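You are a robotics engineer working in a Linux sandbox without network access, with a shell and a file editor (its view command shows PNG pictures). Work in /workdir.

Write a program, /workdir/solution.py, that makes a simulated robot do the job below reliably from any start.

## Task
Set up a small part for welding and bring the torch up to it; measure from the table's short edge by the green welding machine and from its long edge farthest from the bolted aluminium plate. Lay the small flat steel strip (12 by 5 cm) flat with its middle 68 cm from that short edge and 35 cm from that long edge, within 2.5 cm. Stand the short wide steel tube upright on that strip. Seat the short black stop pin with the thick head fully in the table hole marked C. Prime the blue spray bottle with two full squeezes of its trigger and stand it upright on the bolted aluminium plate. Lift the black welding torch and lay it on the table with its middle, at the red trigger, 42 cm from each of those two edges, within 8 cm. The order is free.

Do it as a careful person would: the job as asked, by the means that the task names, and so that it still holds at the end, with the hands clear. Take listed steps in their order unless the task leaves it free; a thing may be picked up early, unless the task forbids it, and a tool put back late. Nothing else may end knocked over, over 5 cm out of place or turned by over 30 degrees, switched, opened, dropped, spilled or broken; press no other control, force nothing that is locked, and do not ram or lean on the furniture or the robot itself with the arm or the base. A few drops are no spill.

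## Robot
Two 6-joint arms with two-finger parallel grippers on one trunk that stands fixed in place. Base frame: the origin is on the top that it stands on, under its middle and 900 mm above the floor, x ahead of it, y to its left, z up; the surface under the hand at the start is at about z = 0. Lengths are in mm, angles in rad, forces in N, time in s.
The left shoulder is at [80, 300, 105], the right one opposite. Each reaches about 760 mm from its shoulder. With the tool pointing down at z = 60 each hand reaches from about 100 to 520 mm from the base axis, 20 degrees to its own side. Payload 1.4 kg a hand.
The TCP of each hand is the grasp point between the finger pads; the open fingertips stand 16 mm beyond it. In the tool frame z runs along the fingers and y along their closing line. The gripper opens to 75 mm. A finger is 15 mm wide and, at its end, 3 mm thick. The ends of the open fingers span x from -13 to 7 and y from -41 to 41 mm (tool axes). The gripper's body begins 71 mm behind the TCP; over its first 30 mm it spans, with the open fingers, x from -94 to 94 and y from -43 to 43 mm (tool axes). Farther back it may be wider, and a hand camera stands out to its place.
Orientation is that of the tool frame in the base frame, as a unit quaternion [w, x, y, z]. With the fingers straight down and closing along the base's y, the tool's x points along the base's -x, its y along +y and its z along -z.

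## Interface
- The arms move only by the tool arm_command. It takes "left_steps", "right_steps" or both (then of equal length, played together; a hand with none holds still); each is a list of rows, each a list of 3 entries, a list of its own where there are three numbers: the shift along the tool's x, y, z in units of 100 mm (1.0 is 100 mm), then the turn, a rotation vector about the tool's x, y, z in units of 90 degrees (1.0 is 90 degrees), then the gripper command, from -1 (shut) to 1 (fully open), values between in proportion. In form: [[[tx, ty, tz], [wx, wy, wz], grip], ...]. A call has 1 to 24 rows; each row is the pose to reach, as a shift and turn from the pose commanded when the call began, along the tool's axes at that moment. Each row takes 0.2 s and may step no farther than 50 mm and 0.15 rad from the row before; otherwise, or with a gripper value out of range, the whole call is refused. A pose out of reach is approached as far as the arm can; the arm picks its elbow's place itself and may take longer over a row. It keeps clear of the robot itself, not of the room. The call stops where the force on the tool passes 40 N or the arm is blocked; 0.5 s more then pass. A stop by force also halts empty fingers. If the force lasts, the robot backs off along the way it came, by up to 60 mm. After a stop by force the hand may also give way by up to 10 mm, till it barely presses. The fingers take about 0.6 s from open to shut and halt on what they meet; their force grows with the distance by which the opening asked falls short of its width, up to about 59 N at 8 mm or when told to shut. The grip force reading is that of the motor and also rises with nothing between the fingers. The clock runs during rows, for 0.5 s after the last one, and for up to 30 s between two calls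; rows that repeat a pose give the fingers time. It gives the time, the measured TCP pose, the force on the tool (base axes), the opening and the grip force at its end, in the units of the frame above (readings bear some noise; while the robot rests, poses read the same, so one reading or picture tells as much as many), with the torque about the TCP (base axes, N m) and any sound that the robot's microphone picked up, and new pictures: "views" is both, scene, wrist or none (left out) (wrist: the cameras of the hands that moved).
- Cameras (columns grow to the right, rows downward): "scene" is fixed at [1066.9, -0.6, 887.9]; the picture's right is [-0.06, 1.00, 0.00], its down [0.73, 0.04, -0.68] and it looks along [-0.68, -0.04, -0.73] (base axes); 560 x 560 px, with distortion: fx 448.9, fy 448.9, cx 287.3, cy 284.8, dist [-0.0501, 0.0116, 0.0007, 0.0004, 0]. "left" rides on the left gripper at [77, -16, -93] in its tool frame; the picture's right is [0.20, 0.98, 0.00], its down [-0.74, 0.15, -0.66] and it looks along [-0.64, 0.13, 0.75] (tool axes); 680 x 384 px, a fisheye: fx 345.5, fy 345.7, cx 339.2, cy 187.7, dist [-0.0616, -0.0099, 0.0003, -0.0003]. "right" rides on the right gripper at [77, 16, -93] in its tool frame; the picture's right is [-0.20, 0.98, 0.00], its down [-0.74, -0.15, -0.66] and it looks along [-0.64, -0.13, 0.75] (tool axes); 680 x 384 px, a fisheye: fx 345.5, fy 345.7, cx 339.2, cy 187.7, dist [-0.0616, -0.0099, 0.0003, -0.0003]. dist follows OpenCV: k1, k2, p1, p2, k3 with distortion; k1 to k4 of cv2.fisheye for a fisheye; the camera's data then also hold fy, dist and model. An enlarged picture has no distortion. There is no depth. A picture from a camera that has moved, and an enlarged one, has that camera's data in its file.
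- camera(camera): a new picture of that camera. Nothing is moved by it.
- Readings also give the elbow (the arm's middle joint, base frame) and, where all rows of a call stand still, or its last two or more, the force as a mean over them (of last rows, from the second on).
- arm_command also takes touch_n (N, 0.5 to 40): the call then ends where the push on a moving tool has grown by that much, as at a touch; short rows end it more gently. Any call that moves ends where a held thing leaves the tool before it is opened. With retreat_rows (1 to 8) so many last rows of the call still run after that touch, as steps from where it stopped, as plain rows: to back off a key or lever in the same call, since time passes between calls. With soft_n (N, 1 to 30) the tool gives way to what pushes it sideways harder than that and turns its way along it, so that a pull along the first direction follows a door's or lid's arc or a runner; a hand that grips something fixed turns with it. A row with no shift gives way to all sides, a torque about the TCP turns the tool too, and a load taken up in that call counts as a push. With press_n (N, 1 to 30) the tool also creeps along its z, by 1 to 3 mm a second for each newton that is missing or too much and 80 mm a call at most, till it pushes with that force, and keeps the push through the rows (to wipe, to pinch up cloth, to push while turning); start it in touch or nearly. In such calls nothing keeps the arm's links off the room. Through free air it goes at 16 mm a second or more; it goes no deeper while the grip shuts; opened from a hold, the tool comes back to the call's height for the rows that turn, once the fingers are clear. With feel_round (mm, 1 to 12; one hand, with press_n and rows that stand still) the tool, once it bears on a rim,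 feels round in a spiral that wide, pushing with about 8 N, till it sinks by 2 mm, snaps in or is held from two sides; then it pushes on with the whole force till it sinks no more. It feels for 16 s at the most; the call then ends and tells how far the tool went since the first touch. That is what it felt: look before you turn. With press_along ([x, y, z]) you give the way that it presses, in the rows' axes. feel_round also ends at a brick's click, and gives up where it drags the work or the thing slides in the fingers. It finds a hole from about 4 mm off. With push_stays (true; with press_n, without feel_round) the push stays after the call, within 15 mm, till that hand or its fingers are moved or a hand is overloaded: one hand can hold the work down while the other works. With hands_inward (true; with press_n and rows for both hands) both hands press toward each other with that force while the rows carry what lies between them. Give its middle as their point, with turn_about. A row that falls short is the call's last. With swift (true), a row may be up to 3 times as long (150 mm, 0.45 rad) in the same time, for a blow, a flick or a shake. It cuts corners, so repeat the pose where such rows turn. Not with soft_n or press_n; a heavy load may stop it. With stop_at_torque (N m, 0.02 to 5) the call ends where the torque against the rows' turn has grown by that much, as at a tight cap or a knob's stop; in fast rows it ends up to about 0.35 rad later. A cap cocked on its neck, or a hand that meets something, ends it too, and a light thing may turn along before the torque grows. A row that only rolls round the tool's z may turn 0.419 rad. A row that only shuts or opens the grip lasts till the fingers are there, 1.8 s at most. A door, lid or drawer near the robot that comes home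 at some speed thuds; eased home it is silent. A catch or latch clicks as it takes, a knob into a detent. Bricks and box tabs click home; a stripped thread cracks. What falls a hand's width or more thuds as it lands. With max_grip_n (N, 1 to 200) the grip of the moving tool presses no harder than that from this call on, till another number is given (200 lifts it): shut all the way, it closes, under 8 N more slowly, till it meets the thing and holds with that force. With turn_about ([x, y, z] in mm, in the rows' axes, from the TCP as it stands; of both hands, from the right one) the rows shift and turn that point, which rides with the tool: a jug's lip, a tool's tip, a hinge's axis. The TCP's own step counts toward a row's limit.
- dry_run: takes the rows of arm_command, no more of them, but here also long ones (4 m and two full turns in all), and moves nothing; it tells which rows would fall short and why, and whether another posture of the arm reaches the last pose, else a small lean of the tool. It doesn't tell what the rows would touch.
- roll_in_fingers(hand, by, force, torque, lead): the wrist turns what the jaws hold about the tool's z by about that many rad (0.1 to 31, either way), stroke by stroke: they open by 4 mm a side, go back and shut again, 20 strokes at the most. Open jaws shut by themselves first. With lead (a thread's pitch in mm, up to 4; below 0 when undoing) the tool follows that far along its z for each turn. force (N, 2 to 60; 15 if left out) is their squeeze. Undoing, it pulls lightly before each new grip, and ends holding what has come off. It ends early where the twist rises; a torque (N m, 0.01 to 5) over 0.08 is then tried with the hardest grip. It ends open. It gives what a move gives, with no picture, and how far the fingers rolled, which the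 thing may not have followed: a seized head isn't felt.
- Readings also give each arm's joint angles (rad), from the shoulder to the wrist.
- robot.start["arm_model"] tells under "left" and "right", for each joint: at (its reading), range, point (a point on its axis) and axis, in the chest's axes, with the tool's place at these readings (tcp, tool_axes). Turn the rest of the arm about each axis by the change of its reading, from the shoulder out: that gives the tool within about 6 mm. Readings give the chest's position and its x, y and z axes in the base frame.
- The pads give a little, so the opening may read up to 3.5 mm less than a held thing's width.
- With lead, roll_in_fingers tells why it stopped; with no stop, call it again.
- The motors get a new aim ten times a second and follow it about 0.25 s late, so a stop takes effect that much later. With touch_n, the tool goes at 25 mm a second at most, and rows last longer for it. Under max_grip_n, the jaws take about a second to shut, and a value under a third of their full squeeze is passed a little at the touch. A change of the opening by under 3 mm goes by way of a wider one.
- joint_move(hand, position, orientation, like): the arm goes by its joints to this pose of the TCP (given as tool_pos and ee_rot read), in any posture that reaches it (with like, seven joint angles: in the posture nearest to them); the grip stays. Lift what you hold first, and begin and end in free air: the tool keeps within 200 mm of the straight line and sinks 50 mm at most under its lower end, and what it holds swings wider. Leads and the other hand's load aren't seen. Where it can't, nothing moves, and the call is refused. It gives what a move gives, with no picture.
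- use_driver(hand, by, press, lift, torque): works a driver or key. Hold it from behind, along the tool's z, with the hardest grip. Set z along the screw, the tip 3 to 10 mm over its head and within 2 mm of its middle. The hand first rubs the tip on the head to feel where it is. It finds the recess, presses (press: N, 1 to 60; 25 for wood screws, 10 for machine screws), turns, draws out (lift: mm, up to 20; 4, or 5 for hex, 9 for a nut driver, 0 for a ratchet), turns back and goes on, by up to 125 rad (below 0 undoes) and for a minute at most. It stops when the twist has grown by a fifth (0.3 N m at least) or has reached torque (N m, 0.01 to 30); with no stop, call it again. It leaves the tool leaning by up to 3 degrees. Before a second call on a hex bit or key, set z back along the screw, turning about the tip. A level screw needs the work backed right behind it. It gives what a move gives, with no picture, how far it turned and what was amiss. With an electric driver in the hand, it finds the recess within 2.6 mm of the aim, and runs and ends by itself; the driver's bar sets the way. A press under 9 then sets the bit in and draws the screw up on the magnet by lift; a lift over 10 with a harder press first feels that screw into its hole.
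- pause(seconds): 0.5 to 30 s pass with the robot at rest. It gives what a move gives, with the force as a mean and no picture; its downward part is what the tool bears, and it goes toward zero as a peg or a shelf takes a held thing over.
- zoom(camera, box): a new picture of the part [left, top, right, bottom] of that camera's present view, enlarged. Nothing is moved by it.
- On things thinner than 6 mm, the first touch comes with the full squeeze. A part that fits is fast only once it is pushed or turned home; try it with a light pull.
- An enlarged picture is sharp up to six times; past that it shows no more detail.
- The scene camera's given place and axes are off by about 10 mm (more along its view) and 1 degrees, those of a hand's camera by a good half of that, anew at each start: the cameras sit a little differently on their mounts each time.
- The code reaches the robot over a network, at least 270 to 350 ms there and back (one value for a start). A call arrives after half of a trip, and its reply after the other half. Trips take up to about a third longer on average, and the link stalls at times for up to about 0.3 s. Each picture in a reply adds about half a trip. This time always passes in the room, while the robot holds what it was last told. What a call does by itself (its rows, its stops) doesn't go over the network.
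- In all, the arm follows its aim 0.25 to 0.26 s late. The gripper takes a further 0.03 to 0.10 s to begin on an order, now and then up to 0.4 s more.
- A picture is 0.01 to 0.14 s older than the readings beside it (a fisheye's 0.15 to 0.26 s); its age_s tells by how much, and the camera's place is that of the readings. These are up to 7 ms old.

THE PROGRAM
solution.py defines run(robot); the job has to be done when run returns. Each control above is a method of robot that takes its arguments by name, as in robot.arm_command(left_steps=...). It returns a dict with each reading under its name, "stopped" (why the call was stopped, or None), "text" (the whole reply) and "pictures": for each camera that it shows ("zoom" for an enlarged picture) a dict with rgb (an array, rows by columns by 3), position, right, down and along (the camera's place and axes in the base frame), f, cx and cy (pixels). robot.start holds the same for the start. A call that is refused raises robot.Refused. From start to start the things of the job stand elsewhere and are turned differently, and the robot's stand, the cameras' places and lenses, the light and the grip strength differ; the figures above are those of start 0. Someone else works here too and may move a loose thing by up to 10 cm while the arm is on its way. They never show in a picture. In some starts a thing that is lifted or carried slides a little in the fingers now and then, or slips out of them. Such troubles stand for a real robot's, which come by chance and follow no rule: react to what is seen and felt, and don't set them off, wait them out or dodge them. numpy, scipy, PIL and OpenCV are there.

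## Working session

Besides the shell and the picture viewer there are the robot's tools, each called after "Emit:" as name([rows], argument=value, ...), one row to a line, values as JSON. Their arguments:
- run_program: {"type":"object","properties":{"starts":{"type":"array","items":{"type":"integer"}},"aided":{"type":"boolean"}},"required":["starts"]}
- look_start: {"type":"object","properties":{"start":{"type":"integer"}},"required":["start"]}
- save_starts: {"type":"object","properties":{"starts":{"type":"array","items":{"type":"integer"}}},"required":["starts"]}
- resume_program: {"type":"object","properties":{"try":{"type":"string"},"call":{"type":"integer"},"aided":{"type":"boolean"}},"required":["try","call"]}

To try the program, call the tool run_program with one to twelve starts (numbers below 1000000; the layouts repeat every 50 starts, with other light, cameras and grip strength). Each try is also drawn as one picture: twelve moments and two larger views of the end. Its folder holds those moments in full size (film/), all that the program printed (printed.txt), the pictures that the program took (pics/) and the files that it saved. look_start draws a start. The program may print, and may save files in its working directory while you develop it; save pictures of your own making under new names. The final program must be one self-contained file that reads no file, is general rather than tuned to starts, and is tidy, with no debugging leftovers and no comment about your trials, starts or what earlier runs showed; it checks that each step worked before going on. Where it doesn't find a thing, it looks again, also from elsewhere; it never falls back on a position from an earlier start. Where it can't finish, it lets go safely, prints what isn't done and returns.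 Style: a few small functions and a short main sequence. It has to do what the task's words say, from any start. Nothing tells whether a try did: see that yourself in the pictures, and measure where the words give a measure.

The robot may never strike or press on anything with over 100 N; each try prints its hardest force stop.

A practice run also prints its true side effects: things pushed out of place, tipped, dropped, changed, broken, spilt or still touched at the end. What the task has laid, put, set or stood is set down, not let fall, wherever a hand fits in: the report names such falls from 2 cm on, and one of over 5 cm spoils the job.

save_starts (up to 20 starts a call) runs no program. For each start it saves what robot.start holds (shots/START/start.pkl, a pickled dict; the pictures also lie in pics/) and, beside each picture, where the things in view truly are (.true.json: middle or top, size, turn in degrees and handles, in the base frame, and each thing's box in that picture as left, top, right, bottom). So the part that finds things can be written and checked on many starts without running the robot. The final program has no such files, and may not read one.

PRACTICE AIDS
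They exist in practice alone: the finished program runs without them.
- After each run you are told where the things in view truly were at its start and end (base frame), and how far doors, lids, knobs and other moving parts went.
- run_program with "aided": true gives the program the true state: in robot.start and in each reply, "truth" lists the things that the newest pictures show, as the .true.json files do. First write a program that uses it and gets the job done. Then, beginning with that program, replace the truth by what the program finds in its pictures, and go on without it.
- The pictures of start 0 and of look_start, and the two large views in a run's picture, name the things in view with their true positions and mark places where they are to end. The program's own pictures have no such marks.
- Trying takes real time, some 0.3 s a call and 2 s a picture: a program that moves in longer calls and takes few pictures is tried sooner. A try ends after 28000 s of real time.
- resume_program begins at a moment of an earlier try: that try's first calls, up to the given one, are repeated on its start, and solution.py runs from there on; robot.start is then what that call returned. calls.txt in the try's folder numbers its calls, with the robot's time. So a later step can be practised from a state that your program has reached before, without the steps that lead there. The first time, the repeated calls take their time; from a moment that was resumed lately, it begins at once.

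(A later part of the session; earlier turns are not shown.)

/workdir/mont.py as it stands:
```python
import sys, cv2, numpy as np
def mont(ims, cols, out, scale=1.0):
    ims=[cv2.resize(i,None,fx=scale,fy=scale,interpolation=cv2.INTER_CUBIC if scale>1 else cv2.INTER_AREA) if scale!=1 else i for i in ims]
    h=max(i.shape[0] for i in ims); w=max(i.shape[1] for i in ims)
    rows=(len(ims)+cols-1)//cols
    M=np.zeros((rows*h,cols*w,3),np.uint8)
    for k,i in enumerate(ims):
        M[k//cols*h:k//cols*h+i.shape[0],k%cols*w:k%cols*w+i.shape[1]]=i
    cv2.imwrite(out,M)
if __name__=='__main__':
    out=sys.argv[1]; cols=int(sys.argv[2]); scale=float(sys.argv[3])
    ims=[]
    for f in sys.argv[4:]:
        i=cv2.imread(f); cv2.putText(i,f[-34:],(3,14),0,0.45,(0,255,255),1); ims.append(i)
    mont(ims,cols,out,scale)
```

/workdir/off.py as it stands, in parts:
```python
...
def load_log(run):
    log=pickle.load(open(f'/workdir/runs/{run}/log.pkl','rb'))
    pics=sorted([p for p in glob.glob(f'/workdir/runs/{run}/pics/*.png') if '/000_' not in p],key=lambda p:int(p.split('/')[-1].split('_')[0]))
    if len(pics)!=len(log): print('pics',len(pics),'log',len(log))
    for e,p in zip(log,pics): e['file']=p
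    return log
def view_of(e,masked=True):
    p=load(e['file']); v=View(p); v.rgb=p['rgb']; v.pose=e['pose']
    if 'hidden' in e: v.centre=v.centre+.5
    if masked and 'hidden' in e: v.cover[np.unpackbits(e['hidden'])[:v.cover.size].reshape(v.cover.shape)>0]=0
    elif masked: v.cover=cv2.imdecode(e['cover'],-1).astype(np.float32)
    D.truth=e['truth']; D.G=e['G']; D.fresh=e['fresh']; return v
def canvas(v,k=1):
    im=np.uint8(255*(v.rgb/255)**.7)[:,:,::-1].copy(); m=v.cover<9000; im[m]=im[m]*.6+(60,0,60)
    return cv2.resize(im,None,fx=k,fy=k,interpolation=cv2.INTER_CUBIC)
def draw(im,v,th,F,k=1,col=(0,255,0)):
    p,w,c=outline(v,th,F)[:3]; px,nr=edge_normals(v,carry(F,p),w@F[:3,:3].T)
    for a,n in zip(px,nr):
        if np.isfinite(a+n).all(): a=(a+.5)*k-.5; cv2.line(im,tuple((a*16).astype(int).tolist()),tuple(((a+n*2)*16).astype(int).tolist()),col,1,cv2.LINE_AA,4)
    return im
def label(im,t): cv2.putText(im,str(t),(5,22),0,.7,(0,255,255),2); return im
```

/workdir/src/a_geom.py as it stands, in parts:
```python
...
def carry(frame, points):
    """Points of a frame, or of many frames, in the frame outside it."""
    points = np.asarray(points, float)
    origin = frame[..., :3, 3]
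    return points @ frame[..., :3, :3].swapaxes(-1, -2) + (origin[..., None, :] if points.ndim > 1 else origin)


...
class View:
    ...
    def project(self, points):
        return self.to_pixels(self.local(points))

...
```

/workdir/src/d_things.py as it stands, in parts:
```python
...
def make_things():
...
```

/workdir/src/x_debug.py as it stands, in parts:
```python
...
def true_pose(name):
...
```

Emit:
run_program(starts=[0,5], aided=true)

```text
start 0: the program ran to its end; ended at 1461 s after 599 calls; force stops 0; side effects: none; picture: runs/018_start0/film.png
truly, at the start (base frame, mm): welding torch middle [404.0, 88.0, 17.0], turned 118.0 degrees; welding table top [300.0, -10.0, 0.0], turned -90.0 degrees; short stop pin middle [230.0, 0.0, 32.0], turned -90.0 degrees; fixture hole marked C top [332.0, -187.0, -22.0], turned -90.0 degrees; steel coupon middle [366.0, -166.0, 3.0], turned 0.0 degrees; tube offcut middle [177.0, -208.0, 15.0], turned -88.0 degrees; anti-spatter spray middle [430.0, -201.0, 112.0], turned -90.0 degrees; anti-spatter spray trigger middle [430.0, -171.0, 180.0], turned to -0.0 degrees (shut 0.0, open 20.0); aluminium adapter plate top [596.0, -26.0, 13.0], turned -90.0 degrees; pendant power switch middle [262.0, -314.0, 64.0], turned to 12.0 degrees (shut -12.0, open 12.0); voltage trim knob middle [222.0, -314.0, 71.0], turned to -0.0 degrees (shut -90.0, open 90.0); pliers handle middle [420.0, 422.0, 125.0], turned to 0.1 degrees (shut 0.0, open 24.0); welding pliers middle [390.0, 430.0, 107.0], turned -13.0 degrees; arc enable button middle [182.0, -324.0, 61.0], slid to -0.0 (shut 0.0, open 2.0); emergency stop button middle [262.0, -429.0, 79.0], slid to 0.0 (shut 0.0, open 5.0); control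 pendant middle [231.0, -375.0, 33.0], turned -88.0 degrees
truly, at the end (base frame, mm): welding torch middle [404.0, 88.0, 17.0], turned 118.0 degrees; welding table top [300.0, -10.0, 0.0], turned -90.0 degrees; short stop pin middle [152.0, 42.0, 32.0], turned -102.0 degrees; fixture hole marked C top [332.0, -187.0, -22.0], turned -90.0 degrees; steel coupon middle [396.0, -145.0, 3.0], turned 2.0 degrees; tube offcut middle [177.0, -208.0, 15.0], turned -88.0 degrees; anti-spatter spray middle [582.0, -25.0, 125.0], turned -122.0 degrees; anti-spatter spray trigger middle [598.0, 1.0, 193.0], turned to -0.0 degrees (shut 0.0, open 20.0); aluminium adapter plate top [596.0, -26.0, 13.0], turned -90.0 degrees; welding pliers middle [390.0, 430.0, 107.0], turned -13.0 degrees; pliers handle middle [420.0, 422.0, 125.0], turned to 0.1 degrees (shut 0.0, open 24.0); steel tool stand middle [403.0, 441.0, 59.0], turned -58.0 degrees; torch nozzle middle [337.0, -53.0, 17.0], turned 118.0 degrees; torch trigger middle [414.0, 91.0, 17.0], turned to -0.0 degrees (shut 0.0, open 9.0); voltage trim knob middle [222.0, -314.0, 71.0], turned to -0.0 degrees (shut -90.0, open 90.0); arc enable button middle [182.0, -324.0, 61.0], slid to -0.0 (shut 0.0, open 2.0)
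truly, parts that move: anti-spatter spray trigger turns from 0 (shut) to 20 (open) degrees: -0 at the start, -0 to 20 on the way, -0 at the end; pendant power switch turns from -12 (shut) to 12 (open) degrees: 12 at the start, 12 to 12 on the way, 12 at the end; voltage trim knob turns from -90 (shut) to 90 (open) degrees: -0 at the start, -0 to -0 on the way, -0 at the end; pliers handle turns from 0 (shut) to 24 (open) degrees: 0.1 at the start, 0.1 to 0.1 on the way, 0.1 at the end; arc enable button slides from 0 (shut) to 2 (open) mm: -0 at the start, -0 to -0 on the way, -0 at the end; emergency stop button slides from 0 (shut) to 5 (open) mm: 0 at the start, 0 to 0 on the way, 0 at the end; clear button slides from 0 (shut) to 2 (open) mm: -0 at the start, -0 to -0 on the way, -0 at the end; gas test button slides from 0 (shut) to 2 (open) mm: -0 at the start, -0 to -0 on the way, -0 at the end

start 5: the program ran to its end; ended at 1293 s after 528 calls; force stops 0; side effects: none; picture: runs/018_start5/film.png
truly, at the start (base frame, mm): welding torch middle [404.0, 88.0, 17.0], turned 118.0 degrees; welding table top [300.0, -10.0, 0.0], turned -90.0 degrees; short stop pin middle [230.0, 0.0, 32.0], turned -90.0 degrees; fixture hole marked C top [332.0, -187.0, -22.0], turned -90.0 degrees; steel coupon middle [249.0, -177.0, 3.0], turned 0.0 degrees; tube offcut middle [181.0, -74.0, 15.0], turned 1.0 degrees; anti-spatter spray middle [377.0, -191.0, 112.0], turned 62.0 degrees; anti-spatter spray trigger middle [363.0, -218.0, 180.0], turned to -0.0 degrees (shut 0.0, open 20.0); aluminium adapter plate top [596.0, -26.0, 13.0], turned -90.0 degrees; pliers handle middle [420.0, 422.0, 125.0], turned to 0.1 degrees (shut 0.0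, open 24.0); welding pliers middle [390.0, 430.0, 107.0], turned -13.0 degrees; pendant power switch middle [262.0, -314.0, 64.0], turned to 12.0 degrees (shut -12.0, open 12.0); low bench clamp pad middle [509.0, -399.0, 88.0], turned to -0.0 degrees (shut -25.0, open 35.0); steel tool stand middle [403.0, 441.0, 59.0], turned -58.0 degrees; voltage trim knob middle [222.0, -314.0, 71.0], turned to -0.0 degrees (shut -90.0, open 90.0); emergency stop button middle [262.0, -429.0, 79.0], slid to 0.0 (shut 0.0, open 5.0)
truly, at the end (base frame, mm): welding torch middle [404.0, 88.0, 17.0], turned 118.0 degrees; welding table top [300.0, -10.0, 0.0], turned -90.0 degrees; short stop pin middle [320.0, -179.0, 24.0], turned -95.0 degrees; fixture hole marked C top [332.0, -187.0, -22.0], turned -90.0 degrees; steel coupon middle [250.0, -174.0, 3.0], turned 0.0 degrees; tube offcut middle [181.0, -74.0, 15.0], turned 1.0 degrees; anti-spatter spray middle [584.0, -54.0, 125.0], turned 90.0 degrees; anti-spatter spray trigger middle [584.0, -85.0, 193.0], turned to -0.0 degrees (shut 0.0, open 20.0); aluminium adapter plate top [596.0, -26.0, 13.0], turned -90.0 degrees; voltage trim knob middle [222.0, -314.0, 71.0], turned to -0.0 degrees (shut -90.0, open 90.0); pendant power switch middle [262.0, -314.0, 64.0], turned to 12.0 degrees (shut -12.0, open 12.0); arc enable button middle [182.0, -324.0, 61.0], slid to -0.0 (shut 0.0, open 2.0); clear button middle [183.0, -359.0, 63.0], slid to -0.0 (shut 0.0, open 2.0); gas test button middle [185.0, -394.0, 61.0], slid to -0.0 (shut 0.0, open 2.0); control pendant middle [231.0, -375.0, 33.0], turned -88.0 degrees; emergency stop button middle [262.0, -429.0, 79.0], slid to 0.0 (shut 0.0, open 5.0)
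truly, parts that move: anti-spatter spray trigger turns from 0 (shut) to 20 (open) degrees: -0 at the start, -0 to 20 on the way, -0 at the end; pliers handle turns from 0 (shut) to 24 (open) degrees: 0.1 at the start, 0.1 to 0.1 on the way, 0.1 at the end; pendant power switch turns from -12 (shut) to 12 (open) degrees: 12 at the start, 12 to 12 on the way, 12 at the end; low bench clamp pad turns from -25 (shut) to 35 (open) degrees: -0 at the start, -0 to -0 on the way, -0 at the end; voltage trim knob turns from -90 (shut) to 90 (open) degrees: -0 at the start, -0 to -0 on the way, -0 at the end; emergency stop button slides from 0 (shut) to 5 (open) mm: 0 at the start, 0 to 0 on the way, 0 at the end; low bench clamp arm turns from 0 (shut) to 28 (open) degrees: 0.1 at the start, 0.1 to 0.1 on the way, 0.1 at the end; jog direction switch turns from -12 (shut) to 12 (open) degrees: -12 at the start, -12 to -12 on the way, -12 at the end
```

```bash
cd /workdir; grep -v '^ *$' runs/018_start0/printed.txt | cut -c1-150 | sed -n 1,110p
```

```text
origin error [ 6.9 -5.9  0. ]
#5 0s ['survey'] bottle found 0.72 [ 0.3 -0.7  0.5] yaw 0.0 tilt 0 searched
#5 0s ['survey'] pendant found 0.63 [ 1.5 -0.8 -0. ] yaw -0.1 tilt 0 searched
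#12 34s ['survey'] bottle found 0.78 [ 0.3 -0.7  0.5] yaw 0.4 tilt 0 
#12 34s ['survey'] pendant found 0.61 [ 1.4 -1.1 -0. ] yaw 0.0 tilt 0 
#22 71s ['survey'] bottle found 0.69 [ 0.2 -0.7  0.5] yaw 0.9 tilt 0 
#22 71s ['survey'] pendant found 0.53 [ 1.   1.5 -0. ] yaw 0.4 tilt 0 searched
#22 71s ['survey'] torch found 0.59 [-0.6 -0.5 -0. ] yaw 0.0 tilt 90 searched
#22 71s ['survey'] pin found 0.87 [0.4 0.1 0. ] yaw 0.0 tilt 0 searched
#22 71s ['survey'] strip found 0.58 [ 3.3 -0.1 -0. ] yaw 1.6 tilt 0 searched
#22 71s ['survey'] tube found 0.63 [ 0.  -0.1  0. ] yaw 0.0 tilt 0 searched
#24 105s green right [11.   0.2  0.   0.   0. ]
#27 116s green left [16.  10.3  4.3  0.8  0. ]
#28 123s survey: plate [-0.2 -0.   0. ] yaw 0.0 tilt None C None welder 1 [-0. -0.  0.] cpu 94
#29 123s grip bottle right w 23 o 75 heading -269 lean 1.05 margin 11 end [572.5 -41.9  13. ] 45 worth 17
#29 123s route via 1
#32 130s bearing True
#32 130s route via 1
#36 140s ['locate'] bottle found 0.68 [-0.2 -0.6  0.5] yaw -1.0 tilt 0 
#40 146s ['locate'] bottle found 0.68 [-0.2 -0.6  0.5] yaw -0.6 tilt 0 
#44 153s ['locate'] bottle found 0.64 [0.4 0.1 0.5] yaw -0.5 tilt 0 
#45 157s shut 23.9
#48 159s held bottle 23.9 0.75 [-2.1 -0.7 -1.4] yaw 0.5 tilt 3 est tilt 2.7 tcp [ -2.2  -1.1 209. ]
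#48 159s route via 1
#52 168s held bottle 23.9 0.72 [-0.  -0.1  2.3] yaw 0.3 tilt 2 est tilt 1.6 tcp [ -4.9  -0.7 209.3]
#57 179s pressed 5 [575.2 -38.3  10.9] [5.3, 1.7, 2.5]
#62 183s ['locate'] bottle found 0.71 [0.6 0.3 0.5] yaw 1.4 tilt 0 
#65 196s bearing False
#68 203s ['locate'] bottle found 0.54 [-0.2 -1.1  0.5] yaw 0.6 tilt 0 searched
#75 219s ['locate'] bottle found 0.67 [0.9 0.6 0.5] yaw -0.3 tilt 0 
#79 224s ['locate'] bottle found 0.61 [ 0.1 -0.9  0.5] yaw 0.7 tilt 0 
   #82 heard click
#82 231s shut 45.5
#84 234s squeeze True
#86 234s ['locate'] bottle found 0.58 [-0.9 -1.6  0.5] yaw 1.0 tilt 0 
   #90 heard click
#90 242s shut 44.2
#92 245s squeeze True
#94 245s ['locate'] bottle found 0.69 [ 0.4 -0.   0.5] yaw 1.7 tilt 0 
#101 253s ['locate'] bottle found 0.66 [0.4 0.  0.5] yaw 0.4 tilt 0 
#103 260s grip strip right w 50 o 70 heading -268 lean 0.00 margin 10 end [250. -80.   0.] 105 worth 10
#106 265s ['locate'] strip found 0.71 [ 0.3  0.  -0. ] yaw -0.1 tilt 0 
#111 272s ['locate'] strip found 0.69 [ 0.4 -0.   0. ] yaw -0.2 tilt 0 searched
#114 279s grip strip right w 50 o 70 heading -268 lean 0.00 margin 10 end [250. -80.   0.] 105 worth 9
#117 281s ['locate'] strip found 0.71 [-0.  -0.6  0. ] yaw -0.2 tilt 0 
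#122 288s ['locate'] strip found 0.70 [-0.1 -0.   0. ] yaw -0.1 tilt 0 
#127 295s ['locate'] strip found 0.76 [-0.3  0.5  0. ] yaw -0.0 tilt 0 
#128 299s shut 49.6
#131 301s held strip 49.6 0.78 [-1.4  0.2  1.9] yaw 0.6 tilt 0 est tilt 5.8 tcp [-0.1 -3.  15.6]
Looking again: the strip can't be put down as it is held
#132 310s pressed 5 [ 395.1 -153.1    0.9] [1.5, 0.9, 3.2]
#140 314s ['survey'] bottle found 0.66 [ 0.1 -0.   0.5] yaw 1.4 tilt 0 
#140 314s ['survey'] pendant found 0.65 [ 2.2 -0.8 -0. ] yaw -0.4 tilt 0 
#146 326s ['survey'] bottle found 0.63 [0.3 0.  0.5] yaw 1.0 tilt 0 
#146 326s ['survey'] pendant found 0.57 [ 1. -1. -0.] yaw 0.0 tilt 0 (old) 
#156 364s ['survey'] bottle found 0.57 [ 0.5 -0.   0.5] yaw 0.5 tilt 0 
#156 364s ['survey'] pendant found 0.53 [ 0.7 -0.8 -0. ] yaw 0.2 tilt 0 searched
#156 364s ['survey'] torch found 0.59 [-0.5 -0.3 -0. ] yaw 0.1 tilt 90 
#156 364s ['survey'] pin found 0.87 [0.6 0.2 0. ] yaw 0.0 tilt 0 
#156 364s ['survey'] strip found 0.55 [0.9 0.5 0. ] yaw -0.3 tilt 0 
#156 364s ['survey'] tube found 0.63 [0.1 0.1 0. ] yaw 0.0 tilt 0 
#156 364s survey: plate [-0.2 -0.   0. ] yaw 0.0 tilt None C [-0. -0.  0.] welder 1 [-0. -0.  0.] cpu 187
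#157 364s grip strip right w 50 o 70 heading -268 lean 0.00 margin 10 end [250. -80.   0.] 105 worth 9
#160 394s ['locate'] strip found 0.71 [0.2 0.4 0. ] yaw 0.0 tilt 0 
#165 401s ['locate'] strip found 0.70 [0.2 0.5 0. ] yaw 0.0 tilt 0 
#170 408s ['locate'] strip found 0.77 [0.4 0.9 0. ] yaw -0.1 tilt 0 
#171 412s shut 49.5
#174 414s held strip 49.5 0.76 [-1.   0.1  1.2] yaw 0.3 tilt 1 est tilt 6.3 tcp [-0.7 -3.6 14.8]
Looking again: the strip can't be put down as it is held
#175 423s pressed 5 [ 394.5 -151.7    1.2] [-1.7, -0.4, 4.4]
#183 427s ['survey'] bottle found 0.66 [ 0.1 -0.   0.5] yaw 1.3 tilt 0 
#183 427s ['survey'] pendant found 0.65 [ 2.2 -0.8 -0. ] yaw -0.4 tilt 0 
#189 440s ['survey'] bottle found 0.66 [ 0.3 -0.   0.5] yaw 0.9 tilt 0 
#189 440s ['survey'] pendant found 0.56 [ 0.9 -1.  -0. ] yaw -0.1 tilt 0 
#199 478s ['survey'] bottle found 0.60 [ 0.5 -0.1  0.5] yaw 0.4 tilt 0 
#199 478s ['survey'] pendant found 0.54 [ 0.8 -0.7 -0. ] yaw -0.1 tilt 0 searched
#199 478s ['survey'] torch found 0.58 [-0.5 -0.6 -0. ] yaw 0.0 tilt 90 
#199 478s ['survey'] pin found 0.87 [0.8 0.2 0. ] yaw 0.0 tilt 0 
#199 478s ['survey'] strip found 0.55 [1.  0.1 0. ] yaw -0.5 tilt 0 
#199 478s ['survey'] tube found 0.61 [0.4 0.2 0. ] yaw 0.0 tilt 0 
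#199 478s survey: plate [-0.2 -0.   0. ] yaw 0.0 tilt None C [-0. -0.  0.] welder 1 [-0. -0.  0.] cpu 230
#200 478s grip strip right w 50 o 70 heading -269 lean 0.00 margin 10 end [250. -80.   0.] 105 worth 9
#203 497s ['locate'] strip found 0.71 [-0.5  0.1  0. ] yaw -0.1 tilt 0 
#209 505s ['locate'] strip found 0.67 [0.2 0.4 0. ] yaw -0.1 tilt 0 
#214 512s ['locate'] strip found 0.73 [-0.2  1.7  0. ] yaw -0.1 tilt 0 
#216 517s shut 49.8
#219 519s held strip 49.8 0.74 [-1.3  0.6  2.2] yaw 0.5 tilt 0 est tilt 5.8 tcp [ 0.5 -3.2 13.5]
Looking again: the strip can't be put down as it is held
#220 527s pressed 5 [ 396.  -149.8    1.1] [0.4, 0.5, 3.3]
#228 532s ['survey'] bottle found 0.66 [0.3 0.1 0.5] yaw 1.1 tilt 0 
#228 532s ['survey'] pendant found 0.66 [ 2.2 -0.8 -0. ] yaw -0.4 tilt 0 
#234 544s ['survey'] bottle found 0.62 [0.5 0.1 0.5] yaw 1.0 tilt 0 
#234 544s ['survey'] pendant found 0.59 [ 1.2 -0.8 -0. ] yaw -0.5 tilt 0 
#244 580s ['survey'] bottle found 0.57 [0.7 0.1 0.5] yaw 0.7 tilt 0 
#244 580s ['survey'] pendant found 0.50 [ 0.4 -0.7 -0. ] yaw 0.0 tilt 0 searched
#244 580s ['survey'] torch found 0.59 [-0.6 -0.6 -0. ] yaw -0.0 tilt 90 
#244 580s ['survey'] pin found 0.87 [0.5 0.2 0. ] yaw 0.0 tilt 0 
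#244 580s ['survey'] strip found 0.57 [2.2 0.2 0. ] yaw 0.7 tilt 0 
#244 580s ['survey'] tube found 0.64 [0.1 0.3 0. ] yaw 0.0 tilt 0 
#244 580s survey: plate [-0.2 -0.   0. ] yaw 0.0 tilt None C [-0. -0.  0.] welder 1 [-0. -0.  0.] cpu 269
#245 580s grip strip right w 50 o 70 heading -267 lean 0.00 margin 10 end [250. -80.   0.] 105 worth 9
#248 598s ['locate'] strip found 0.71 [0.1 0.  0. ] yaw 0.0 tilt 0 
#254 606s ['locate'] strip found 0.71 [0.2 0.3 0. ] yaw -0.1 tilt 0 
#258 612s ['locate'] strip found 0.79 [0.6 0.6 0. ] yaw -0.2 tilt 0 
#259 615s shut 49.5
#262 617s held strip 49.5 0.75 [-1.2  0.5  1.1] yaw 0.2 tilt 0 est tilt 6.2 tcp [-0.8 -3.5 13.2]
Looking again: the strip can't be put down as it is held
#263 625s pressed 5 [ 396.4 -149.3    1.5] [1.2, 1.0, 3.7]
#271 630s ['survey'] bottle found 0.66 [0.2 0.  0.5] yaw 1.2 tilt 0 
#271 630s ['survey'] pendant found 0.65 [ 2.2 -0.8 -0. ] yaw -0.4 tilt 0 
```

```bash
cd /workdir && grep -v '^ *$' runs/018_start0/printed.txt | grep -v "'survey'\|survey:" | cut -c1-140 | awk 'NR>75' | grep -v strip | head -70; echo ======; grep -v '^ *$' runs/018_start5/printed.txt | grep -v "'survey'" | grep -v strip | cut -c1-140 | head -120
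```

```text
#346 813s shut 49.8
#350 823s pressed 5 [ 396.  -144.8    1.2] [1.2, 1.8, 3.7]
#424 1035s route via 1
#460 1176s route via 1
#467 1192s grip pin right w 24.6 o 56 heading 0 lean 0.00 margin 16 end [ 331.8 -187.4  -22. ] 0 worth 18
#470 1215s ['locate'] pin found 0.75 [1.  0.2 0. ] yaw 0.0 tilt 0 
#475 1223s ['locate'] pin found 0.81 [2.4 0.2 0. ] yaw 0.0 tilt 0 
#478 1229s ['locate'] pin found 0.74 [2.4 0.3 0. ] yaw 0.0 tilt 0 
#480 1234s shut 24.1
#483 1236s held pin 24.1 0.74 [1.1 0.2 2.6] yaw 0.0 tilt 0 est tilt 6.8 tcp [ 3.3  0.2 47.8]
#483 1236s route via 1
#487 1244s held pin 24.1 0.69 [-0.1  0.   2.6] yaw 0.0 tilt 7 est tilt 2.1 tcp [ 5.7 -1.5 45.3]
#493 1252s held pin 24.1 0.67 [-2.5  2.5  2.4] yaw 0.0 tilt 9 est tilt 8.5 tcp [ 5.8 -1.5 47. ]
#498 1262s pressed 6 [ 332.9 -187.8    1.5] [3.4, 0.8, 5.5]
#503 1265s held pin 24.1 0.69 [  5.7  -1.7 -10.1] yaw 0.0 tilt 2 est tilt 25.9 tcp [-12.8   4.8  55.2]
#507 1275s pressed 6 [ 333.4 -187.   -10.8] [-2.1, 1.3, 5.7]
#508 1278s pressed 15 [ 332.7 -187.   -11.6] [-5.0, 2.3, 12.4]
#510 1278s held pin 24.1 0.58 [ 6.7 -1.8 -4.6] yaw 0.0 tilt 25 est tilt 15.1 tcp [-3.5  2.3 54.8]
Looking again: the pin did not go home
#513 1283s held pin 24.1 0.84 [ 0.   0.6 -0.4] yaw 0.0 tilt 25 est tilt 26.3 tcp [ 3.6 -1.5 49. ]
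#513 1283s route via 1
#517 1292s held pin 24.1 0.80 [1.3 0.3 0. ] yaw 0.0 tilt 1 est tilt 2.2 tcp [-0.4 -0.1 52.4]
#519 1299s pressed 5 [152.6  43.    0.1] [1.3, 0.2, 3.6]
#524 1303s ['locate'] pin found 0.84 [ 0.9  0.  -0. ] yaw 0.0 tilt 0 
   #525 stop: None [('right hand out of reach, approached as far as the arm can', 'row 6 (row 6: joint 4 at its end (1 is at the shoulder); 
#531 1310s route via 1
#543 1350s route via 1
#550 1366s grip pin right w 24.6 o 56 heading 0 lean 0.00 margin 16 end [ 331.8 -187.4  -22. ] 0 worth 17
#550 1366s route via 1
#554 1380s ['locate'] pin found 0.85 [ 1.1  0.  -0. ] yaw 0.0 tilt 0 
#560 1388s ['locate'] pin found 0.85 [ 1.4  0.2 -0. ] yaw 0.0 tilt 0 
#563 1394s ['locate'] pin found 0.77 [ 3.   0.2 -0. ] yaw 0.0 tilt 0 
#564 1398s shut 23.9
#567 1400s held pin 23.9 0.83 [ 1.  -0.4 -0.2] yaw 0.0 tilt 0 est tilt 1.2 tcp [-0.4  0.2 50.6]
#567 1400s route via 1
#571 1409s held pin 23.9 0.70 [ 1.5 -0.5 -1.1] yaw 0.0 tilt 1 est tilt 1.7 tcp [ 2.1 -0.8 54.6]
#576 1416s held pin 23.9 0.68 [  5.6  -0.5 -10.5] yaw 0.0 tilt 1 est tilt 18.4 tcp [-12.1   2.1  61.2]
#580 1426s pressed 6 [ 332.6 -187.1   -7.4] [0.4, 0.3, -0.4]
#581 1429s pressed 15 [ 332.8 -188.   -12.3] [-4.4, 0.8, 14.8]
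#583 1429s held pin 23.9 0.79 [ 0.1  0.  -1.7] yaw 0.0 tilt 18 est tilt 19.4 tcp [ 3.3 -0.9 53.5]
Looking again: the pin did not go home
#586 1434s held pin 23.9 0.86 [-0.   0.3 -0.1] yaw 0.0 tilt 18 est tilt 18.9 tcp [ 2.9 -0.7 53.7]
#586 1434s route via 1
#590 1443s held pin 23.9 0.78 [ 1.  -0.2  0.8] yaw 0.0 tilt 1 est tilt 1.0 tcp [ 0.2  0.  55.8]
#592 1450s pressed 5 [152.8  42.2   0.3] [1.0, 1.0, 3.3]
#597 1455s ['locate'] pin found 0.85 [ 1.4 -0.4  0. ] yaw 0.0 tilt 0 
   #598 stop: None [('right hand out of reach, approached as far as the arm can', 'row 5 (row 5: joint 4 at its end (1 is at the shoulder); 
Done: stand the bottle on the plate
Done: prime the bottle
NOT done: seat the pin in hole C
NOT done: lay the torch in its place
#599 1461s END cpu 660
======
origin error [ 5.1 -0.7  0. ]
#5 0s route via 2
#16 50s route via 1
#19 57s route via 1
#28 113s green right [85.6 49.1 14.1  0.4  0. ]
#31 124s green left [15.9 10.8  5.6  1.6  0.5]
#32 130s survey: plate [-0.2 -0.   0. ] yaw 0.0 tilt None C [-0. -0.  0.] welder -1 [ -0.  140.8   0. ] cpu 84
#33 130s grip bottle left w 23 o 75 heading -118 lean 1.35 margin 18 end [572.4 -41.8  13. ] -75 worth 17
#35 137s bearing True
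#38 145s ['locate'] bottle found 0.79 [0.3 0.6 0.5] yaw 0.7 tilt 0 
#43 151s ['locate'] bottle found 0.77 [-0.   0.6  0.5] yaw 0.5 tilt 0 
#48 158s ['locate'] bottle found 0.65 [-0.9  0.4  0.5] yaw -0.2 tilt 0 
#49 161s shut 23.9
#52 164s held bottle 23.9 0.66 [ -2.8  -2.1 -11.9] yaw 1.6 tilt 3 est tilt 4.8 tcp [ -3.2  -1.3 207.7]
#52 164s route via 1
#56 171s held bottle 23.9 0.48 [ -1.3  -1.4 -17.4] yaw 0.0 tilt 2 est tilt 2.8 tcp [ -3.9  -1.7 207.5]
#61 187s pressed 5 [574.1 -44.   -6.6] [-0.9, 0.4, -4.4]
#66 192s ['locate'] bottle found 0.63 [0.9 0.7 0.5] yaw -0.5 tilt 0 searched
#70 210s bearing True
#73 217s ['locate'] bottle found 0.59 [ 0.7 -0.2  0.5] yaw -1.1 tilt 0 
#78 224s ['locate'] bottle found 0.64 [ 0.7 -0.4  0.5] yaw -0.7 tilt 0 
#83 230s ['locate'] bottle found 0.72 [0.6 0.9 0.5] yaw -1.5 tilt 0 
   #89 heard click
#89 239s shut 51.6
#91 243s squeeze True
#93 243s ['locate'] bottle found 0.63 [1.3 0.5 0.5] yaw 0.1 tilt 0 
   #97 heard click
#97 250s shut 51.8
#99 254s squeeze True
#101 254s ['locate'] bottle found 0.66 [ 0.3 -0.4  0.5] yaw -1.5 tilt 0 
#107 261s ['locate'] bottle found 0.71 [0.9 0.8 0.5] yaw -1.7 tilt 0 
#123 291s shut 49.8
#127 301s pressed 5 [ 249.7 -174.5    4.3] [-0.3, -0.7, -1.1]
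#141 318s route via 1
#152 356s survey: plate [-0.2 -0.   0. ] yaw 0.0 tilt None C [-0. -0.  0.] welder -1 [ -0.  140.8   0. ] cpu 155
#166 393s shut 49.8
#170 403s pressed 5 [ 248.7 -174.1    4.4] [-0.4, 0.0, -0.9]
#184 420s route via 1
#195 460s survey: plate [-0.2 -0.   0. ] yaw 0.0 tilt None C [-0. -0.  0.] welder -1 [ -0.  140.8   0. ] cpu 190
solution.py:1588: RuntimeWarning: invalid value encountered in arccos
  P('grip', thing.name, hand.name, 'w', grip.width, 'o', grip.opening, 'heading %.0f lean %.2f' % (np.degrees(yaw_of(T[:, [1, 0]]) - np.pi /
#208 489s shut 49.6
#212 499s pressed 5 [ 248.3 -174.1    4.4] [-1.1, 0.0, -1.1]
#236 551s survey: plate [-0.2 -0.   0. ] yaw 0.0 tilt None C [-0. -0.  0.] welder -1 [ -0.  140.8   0. ] cpu 232
#251 590s shut 49.6
#255 600s pressed 5 [ 249.7 -174.5    3.2] [-0.7, 0.6, -1.8]
#269 616s route via 1
#280 651s survey: plate [-0.2 -0.   0. ] yaw 0.0 tilt None C [-0. -0.  0.] welder -1 [ -0.  140.8   0. ] cpu 270
#295 688s shut 49.6
#299 698s pressed 5 [ 249.9 -174.3    4.4] [-0.5, 1.2, -1.5]
#313 715s route via 2
#325 754s survey: plate [-0.2 -0.   0. ] yaw 0.0 tilt None C [-0. -0.  0.] welder -1 [ -0.  140.8   0. ] cpu 308
#340 791s shut 49.1
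#344 801s pressed 5 [ 249.1 -173.2    5.5] [-0.1, 0.9, -2.1]
#368 850s survey: plate [-0.2 -0.   0. ] yaw 0.0 tilt None C [-0. -0.  0.] welder -1 [ -0.  140.8   0. ] cpu 343
#383 898s survey: plate [-0.2 -0.   0. ] yaw 0.0 tilt None C [-0. -0.  0.] welder -1 [ -0.  140.8   0. ] cpu 363
#388 898s route via 1
#399 943s survey: plate [-0.2 -0.   0. ] yaw 0.0 tilt None C [-0. -0.  0.] welder -1 [ -0.  140.8   0. ] cpu 385
#404 943s route via 1
#415 988s survey: plate [-0.2 -0.   0. ] yaw 0.0 tilt None C [-0. -0.  0.] welder -1 [ -0.  140.8   0. ] cpu 406
#420 988s route via 1
#431 1033s survey: plate [-0.2 -0.   0. ] yaw 0.0 tilt None C [-0. -0.  0.] welder -1 [ -0.  140.8   0. ] cpu 439
#436 1033s route via 1
#447 1090s survey: plate [-0.2 -0.   0. ] yaw 0.0 tilt None C [-0. -0.  0.] welder -1 [ -0.  140.8   0. ] cpu 479
#452 1090s route via 1
#463 1152s survey: plate [-0.2 -0.   0. ] yaw 0.0 tilt None C [-0. -0.  0.] welder -1 [ -0.  140.8   0. ] cpu 514
#464 1152s grip pin right w 24.6 o 56 heading -15 lean 0.00 margin 16 end [ 331.8 -187.4  -22. ] 0 worth 18
#467 1176s ['locate'] pin found 0.78 [ 0.  -0.3  0. ] yaw 0.0 tilt 0 
#472 1184s ['locate'] pin found 0.78 [ 0.5 -0.   0. ] yaw 0.0 tilt 0 
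#477 1192s ['locate'] pin found 0.77 [-0.1  0.2  0. ] yaw 0.0 tilt 0 
#478 1196s shut 24.1
#481 1198s held pin 24.1 0.77 [-0.1 -0.7 -0.6] yaw 0.0 tilt 0 est tilt 0.3 tcp [-0.  -0.6 51.4]
#481 1198s route via 1
#485 1206s held pin 24.1 0.79 [-0.4  0.7 -0.2] yaw 0.0 tilt 0 est tilt 0.9 tcp [ 1.1 -1.2 50.6]
#491 1213s held pin 24.1 0.67 [ 4.2 -2.4 -7.9] yaw 0.0 tilt 1 est tilt 13.3 tcp [-8.2  4.8 57.6]
#496 1224s pressed 6 [ 333.  -187.5   -5.3] [-0.3, -0.1, -1.0]
#500 1226s held pin 24.1 0.62 [ 12.7  -7.4 -15.9] yaw 0.0 tilt 12 est tilt 18.0 tcp [-22.8  14.   59.3]
#505 1236s pressed 6 [ 331.9 -188.5  -11.3] [-0.9, 0.5, -1.7]
#506 1239s pressed 15 [ 336.7 -190.1  -19.8] [-6.2, 3.0, 15.9]
#511 1244s ['locate'] pin found 0.51 [-115.5 -112.9  -12. ] yaw 0.0 tilt 32 LYING searched
Looking again: the try to seat the pin in hole C did not work out
#522 1277s route via 1
#528 1293s survey: plate [-0.2 -0.   0. ] yaw 0.0 tilt None C [-0. -0.  0.] welder -1 [ -0.  140.8   0. ] cpu 586
Looking again: the pin or its place is not to be seen
Done: stand the bottle on the plate
Done: prime the bottle
NOT done: seat the pin in hole C
NOT done: lay the torch in its place
#528 1293s END cpu 586
```

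```bash
cd /workdir && cat > t_held.py <<'E'
from off import *
log=load_log(sys.argv[1]); T=make_things(); ims=[]; name=sys.argv[2]; half=int(sys.argv[3]); th=T[name]
for e in log:
    if e['call'] in [int(a) for a in sys.argv[4:]]:
        v=view_of(e); k=360/(2*half) if e['hand'] else 1.5*60/half; im=canvas(v,k); F=true_pose(name)
        hs=[h for h in e['hands'].values() if h['load']==name]
        draw(im,v,th,F,k)
        if hs: draw(im,v,th,hs[0]['tool']@hs[0]['hold'],k,(0,0,255))
        c=((v.project(carry(F,th.middle))+.5)*k).astype(int); im=cv2.getRectSubPix(im,(360,360),tuple(map(float,c)))
        ims.append(label(im,'%d %s'%(e['call'],e['hand'])))
mont(ims,4,'viz/a.png',1)
E
python3 t_held.py 018_start0 pin 70 477 478 482 483 575 576 570 571
```

```text
(no output)
```

View /workdir/viz/a.png

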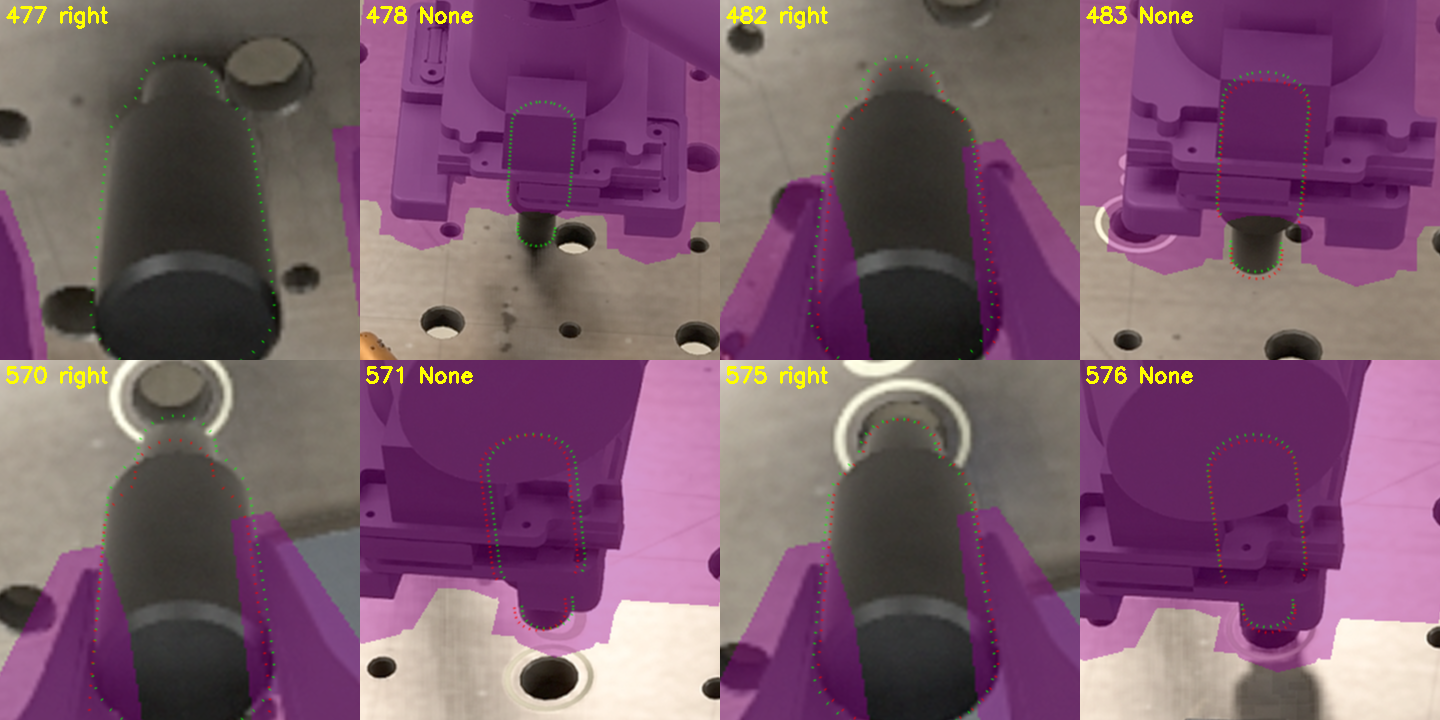

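```bash
cd /workdir && python3 - <<'E'
from off import *
ims=[]; T=make_things()
for run,calls,hc in (('018_start0',(24,27),130),('018_start5',(28,31),None)):
    log=load_log(run)
    for e in log:
        if e['call'] in calls:
            v=view_of(e); b=cv2.GaussianBlur(v.log,(0,0),2); lum=b.mean(2); w=np.median(b[lum>np.percentile(lum,75)],0); d=b-w
            g=d[...,1]-np.maximum(d[...,0],d[...,2]); print(run,e['hand'],[round(100*float((g>t).mean()),1) for t in (.02,.03,.04,.06)])
            ims+=[v.rgb[:,:,::-1].copy(),cv2.applyColorMap(np.uint8(np.clip(g*1500+100,0,255)),cv2.COLORMAP_JET)]
    if hc:
        S=[e for e in log if e['call'] in (hc,126)]
        for e in S:
            v=view_of(e); im=canvas(v,2); draw(im,v,T['strip'],true_pose('strip'),2); cv2.imwrite('viz/s%d.png'%e['call'],im[:500,300:1060])
mont(ims,4,'viz/a.png',.5); a=cv2.imread('viz/a.png'); s=np.hstack([cv2.imread('viz/s126.png'),cv2.imread('viz/s130.png')]); cv2.imwrite('viz/a.png',np.vstack([a,cv2.resize(s,(a.shape[1],int(500*a.shape[1]/1520)))]))
E
```

```text
018_start0 right [0.0, 0.0, 0.0, 0.0]
018_start0 left [1.6, 1.3, 1.1, 0.7]
018_start5 right [0.0, 0.0, 0.0, 0.0]
018_start5 left [3.1, 2.7, 2.3, 1.6]
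```

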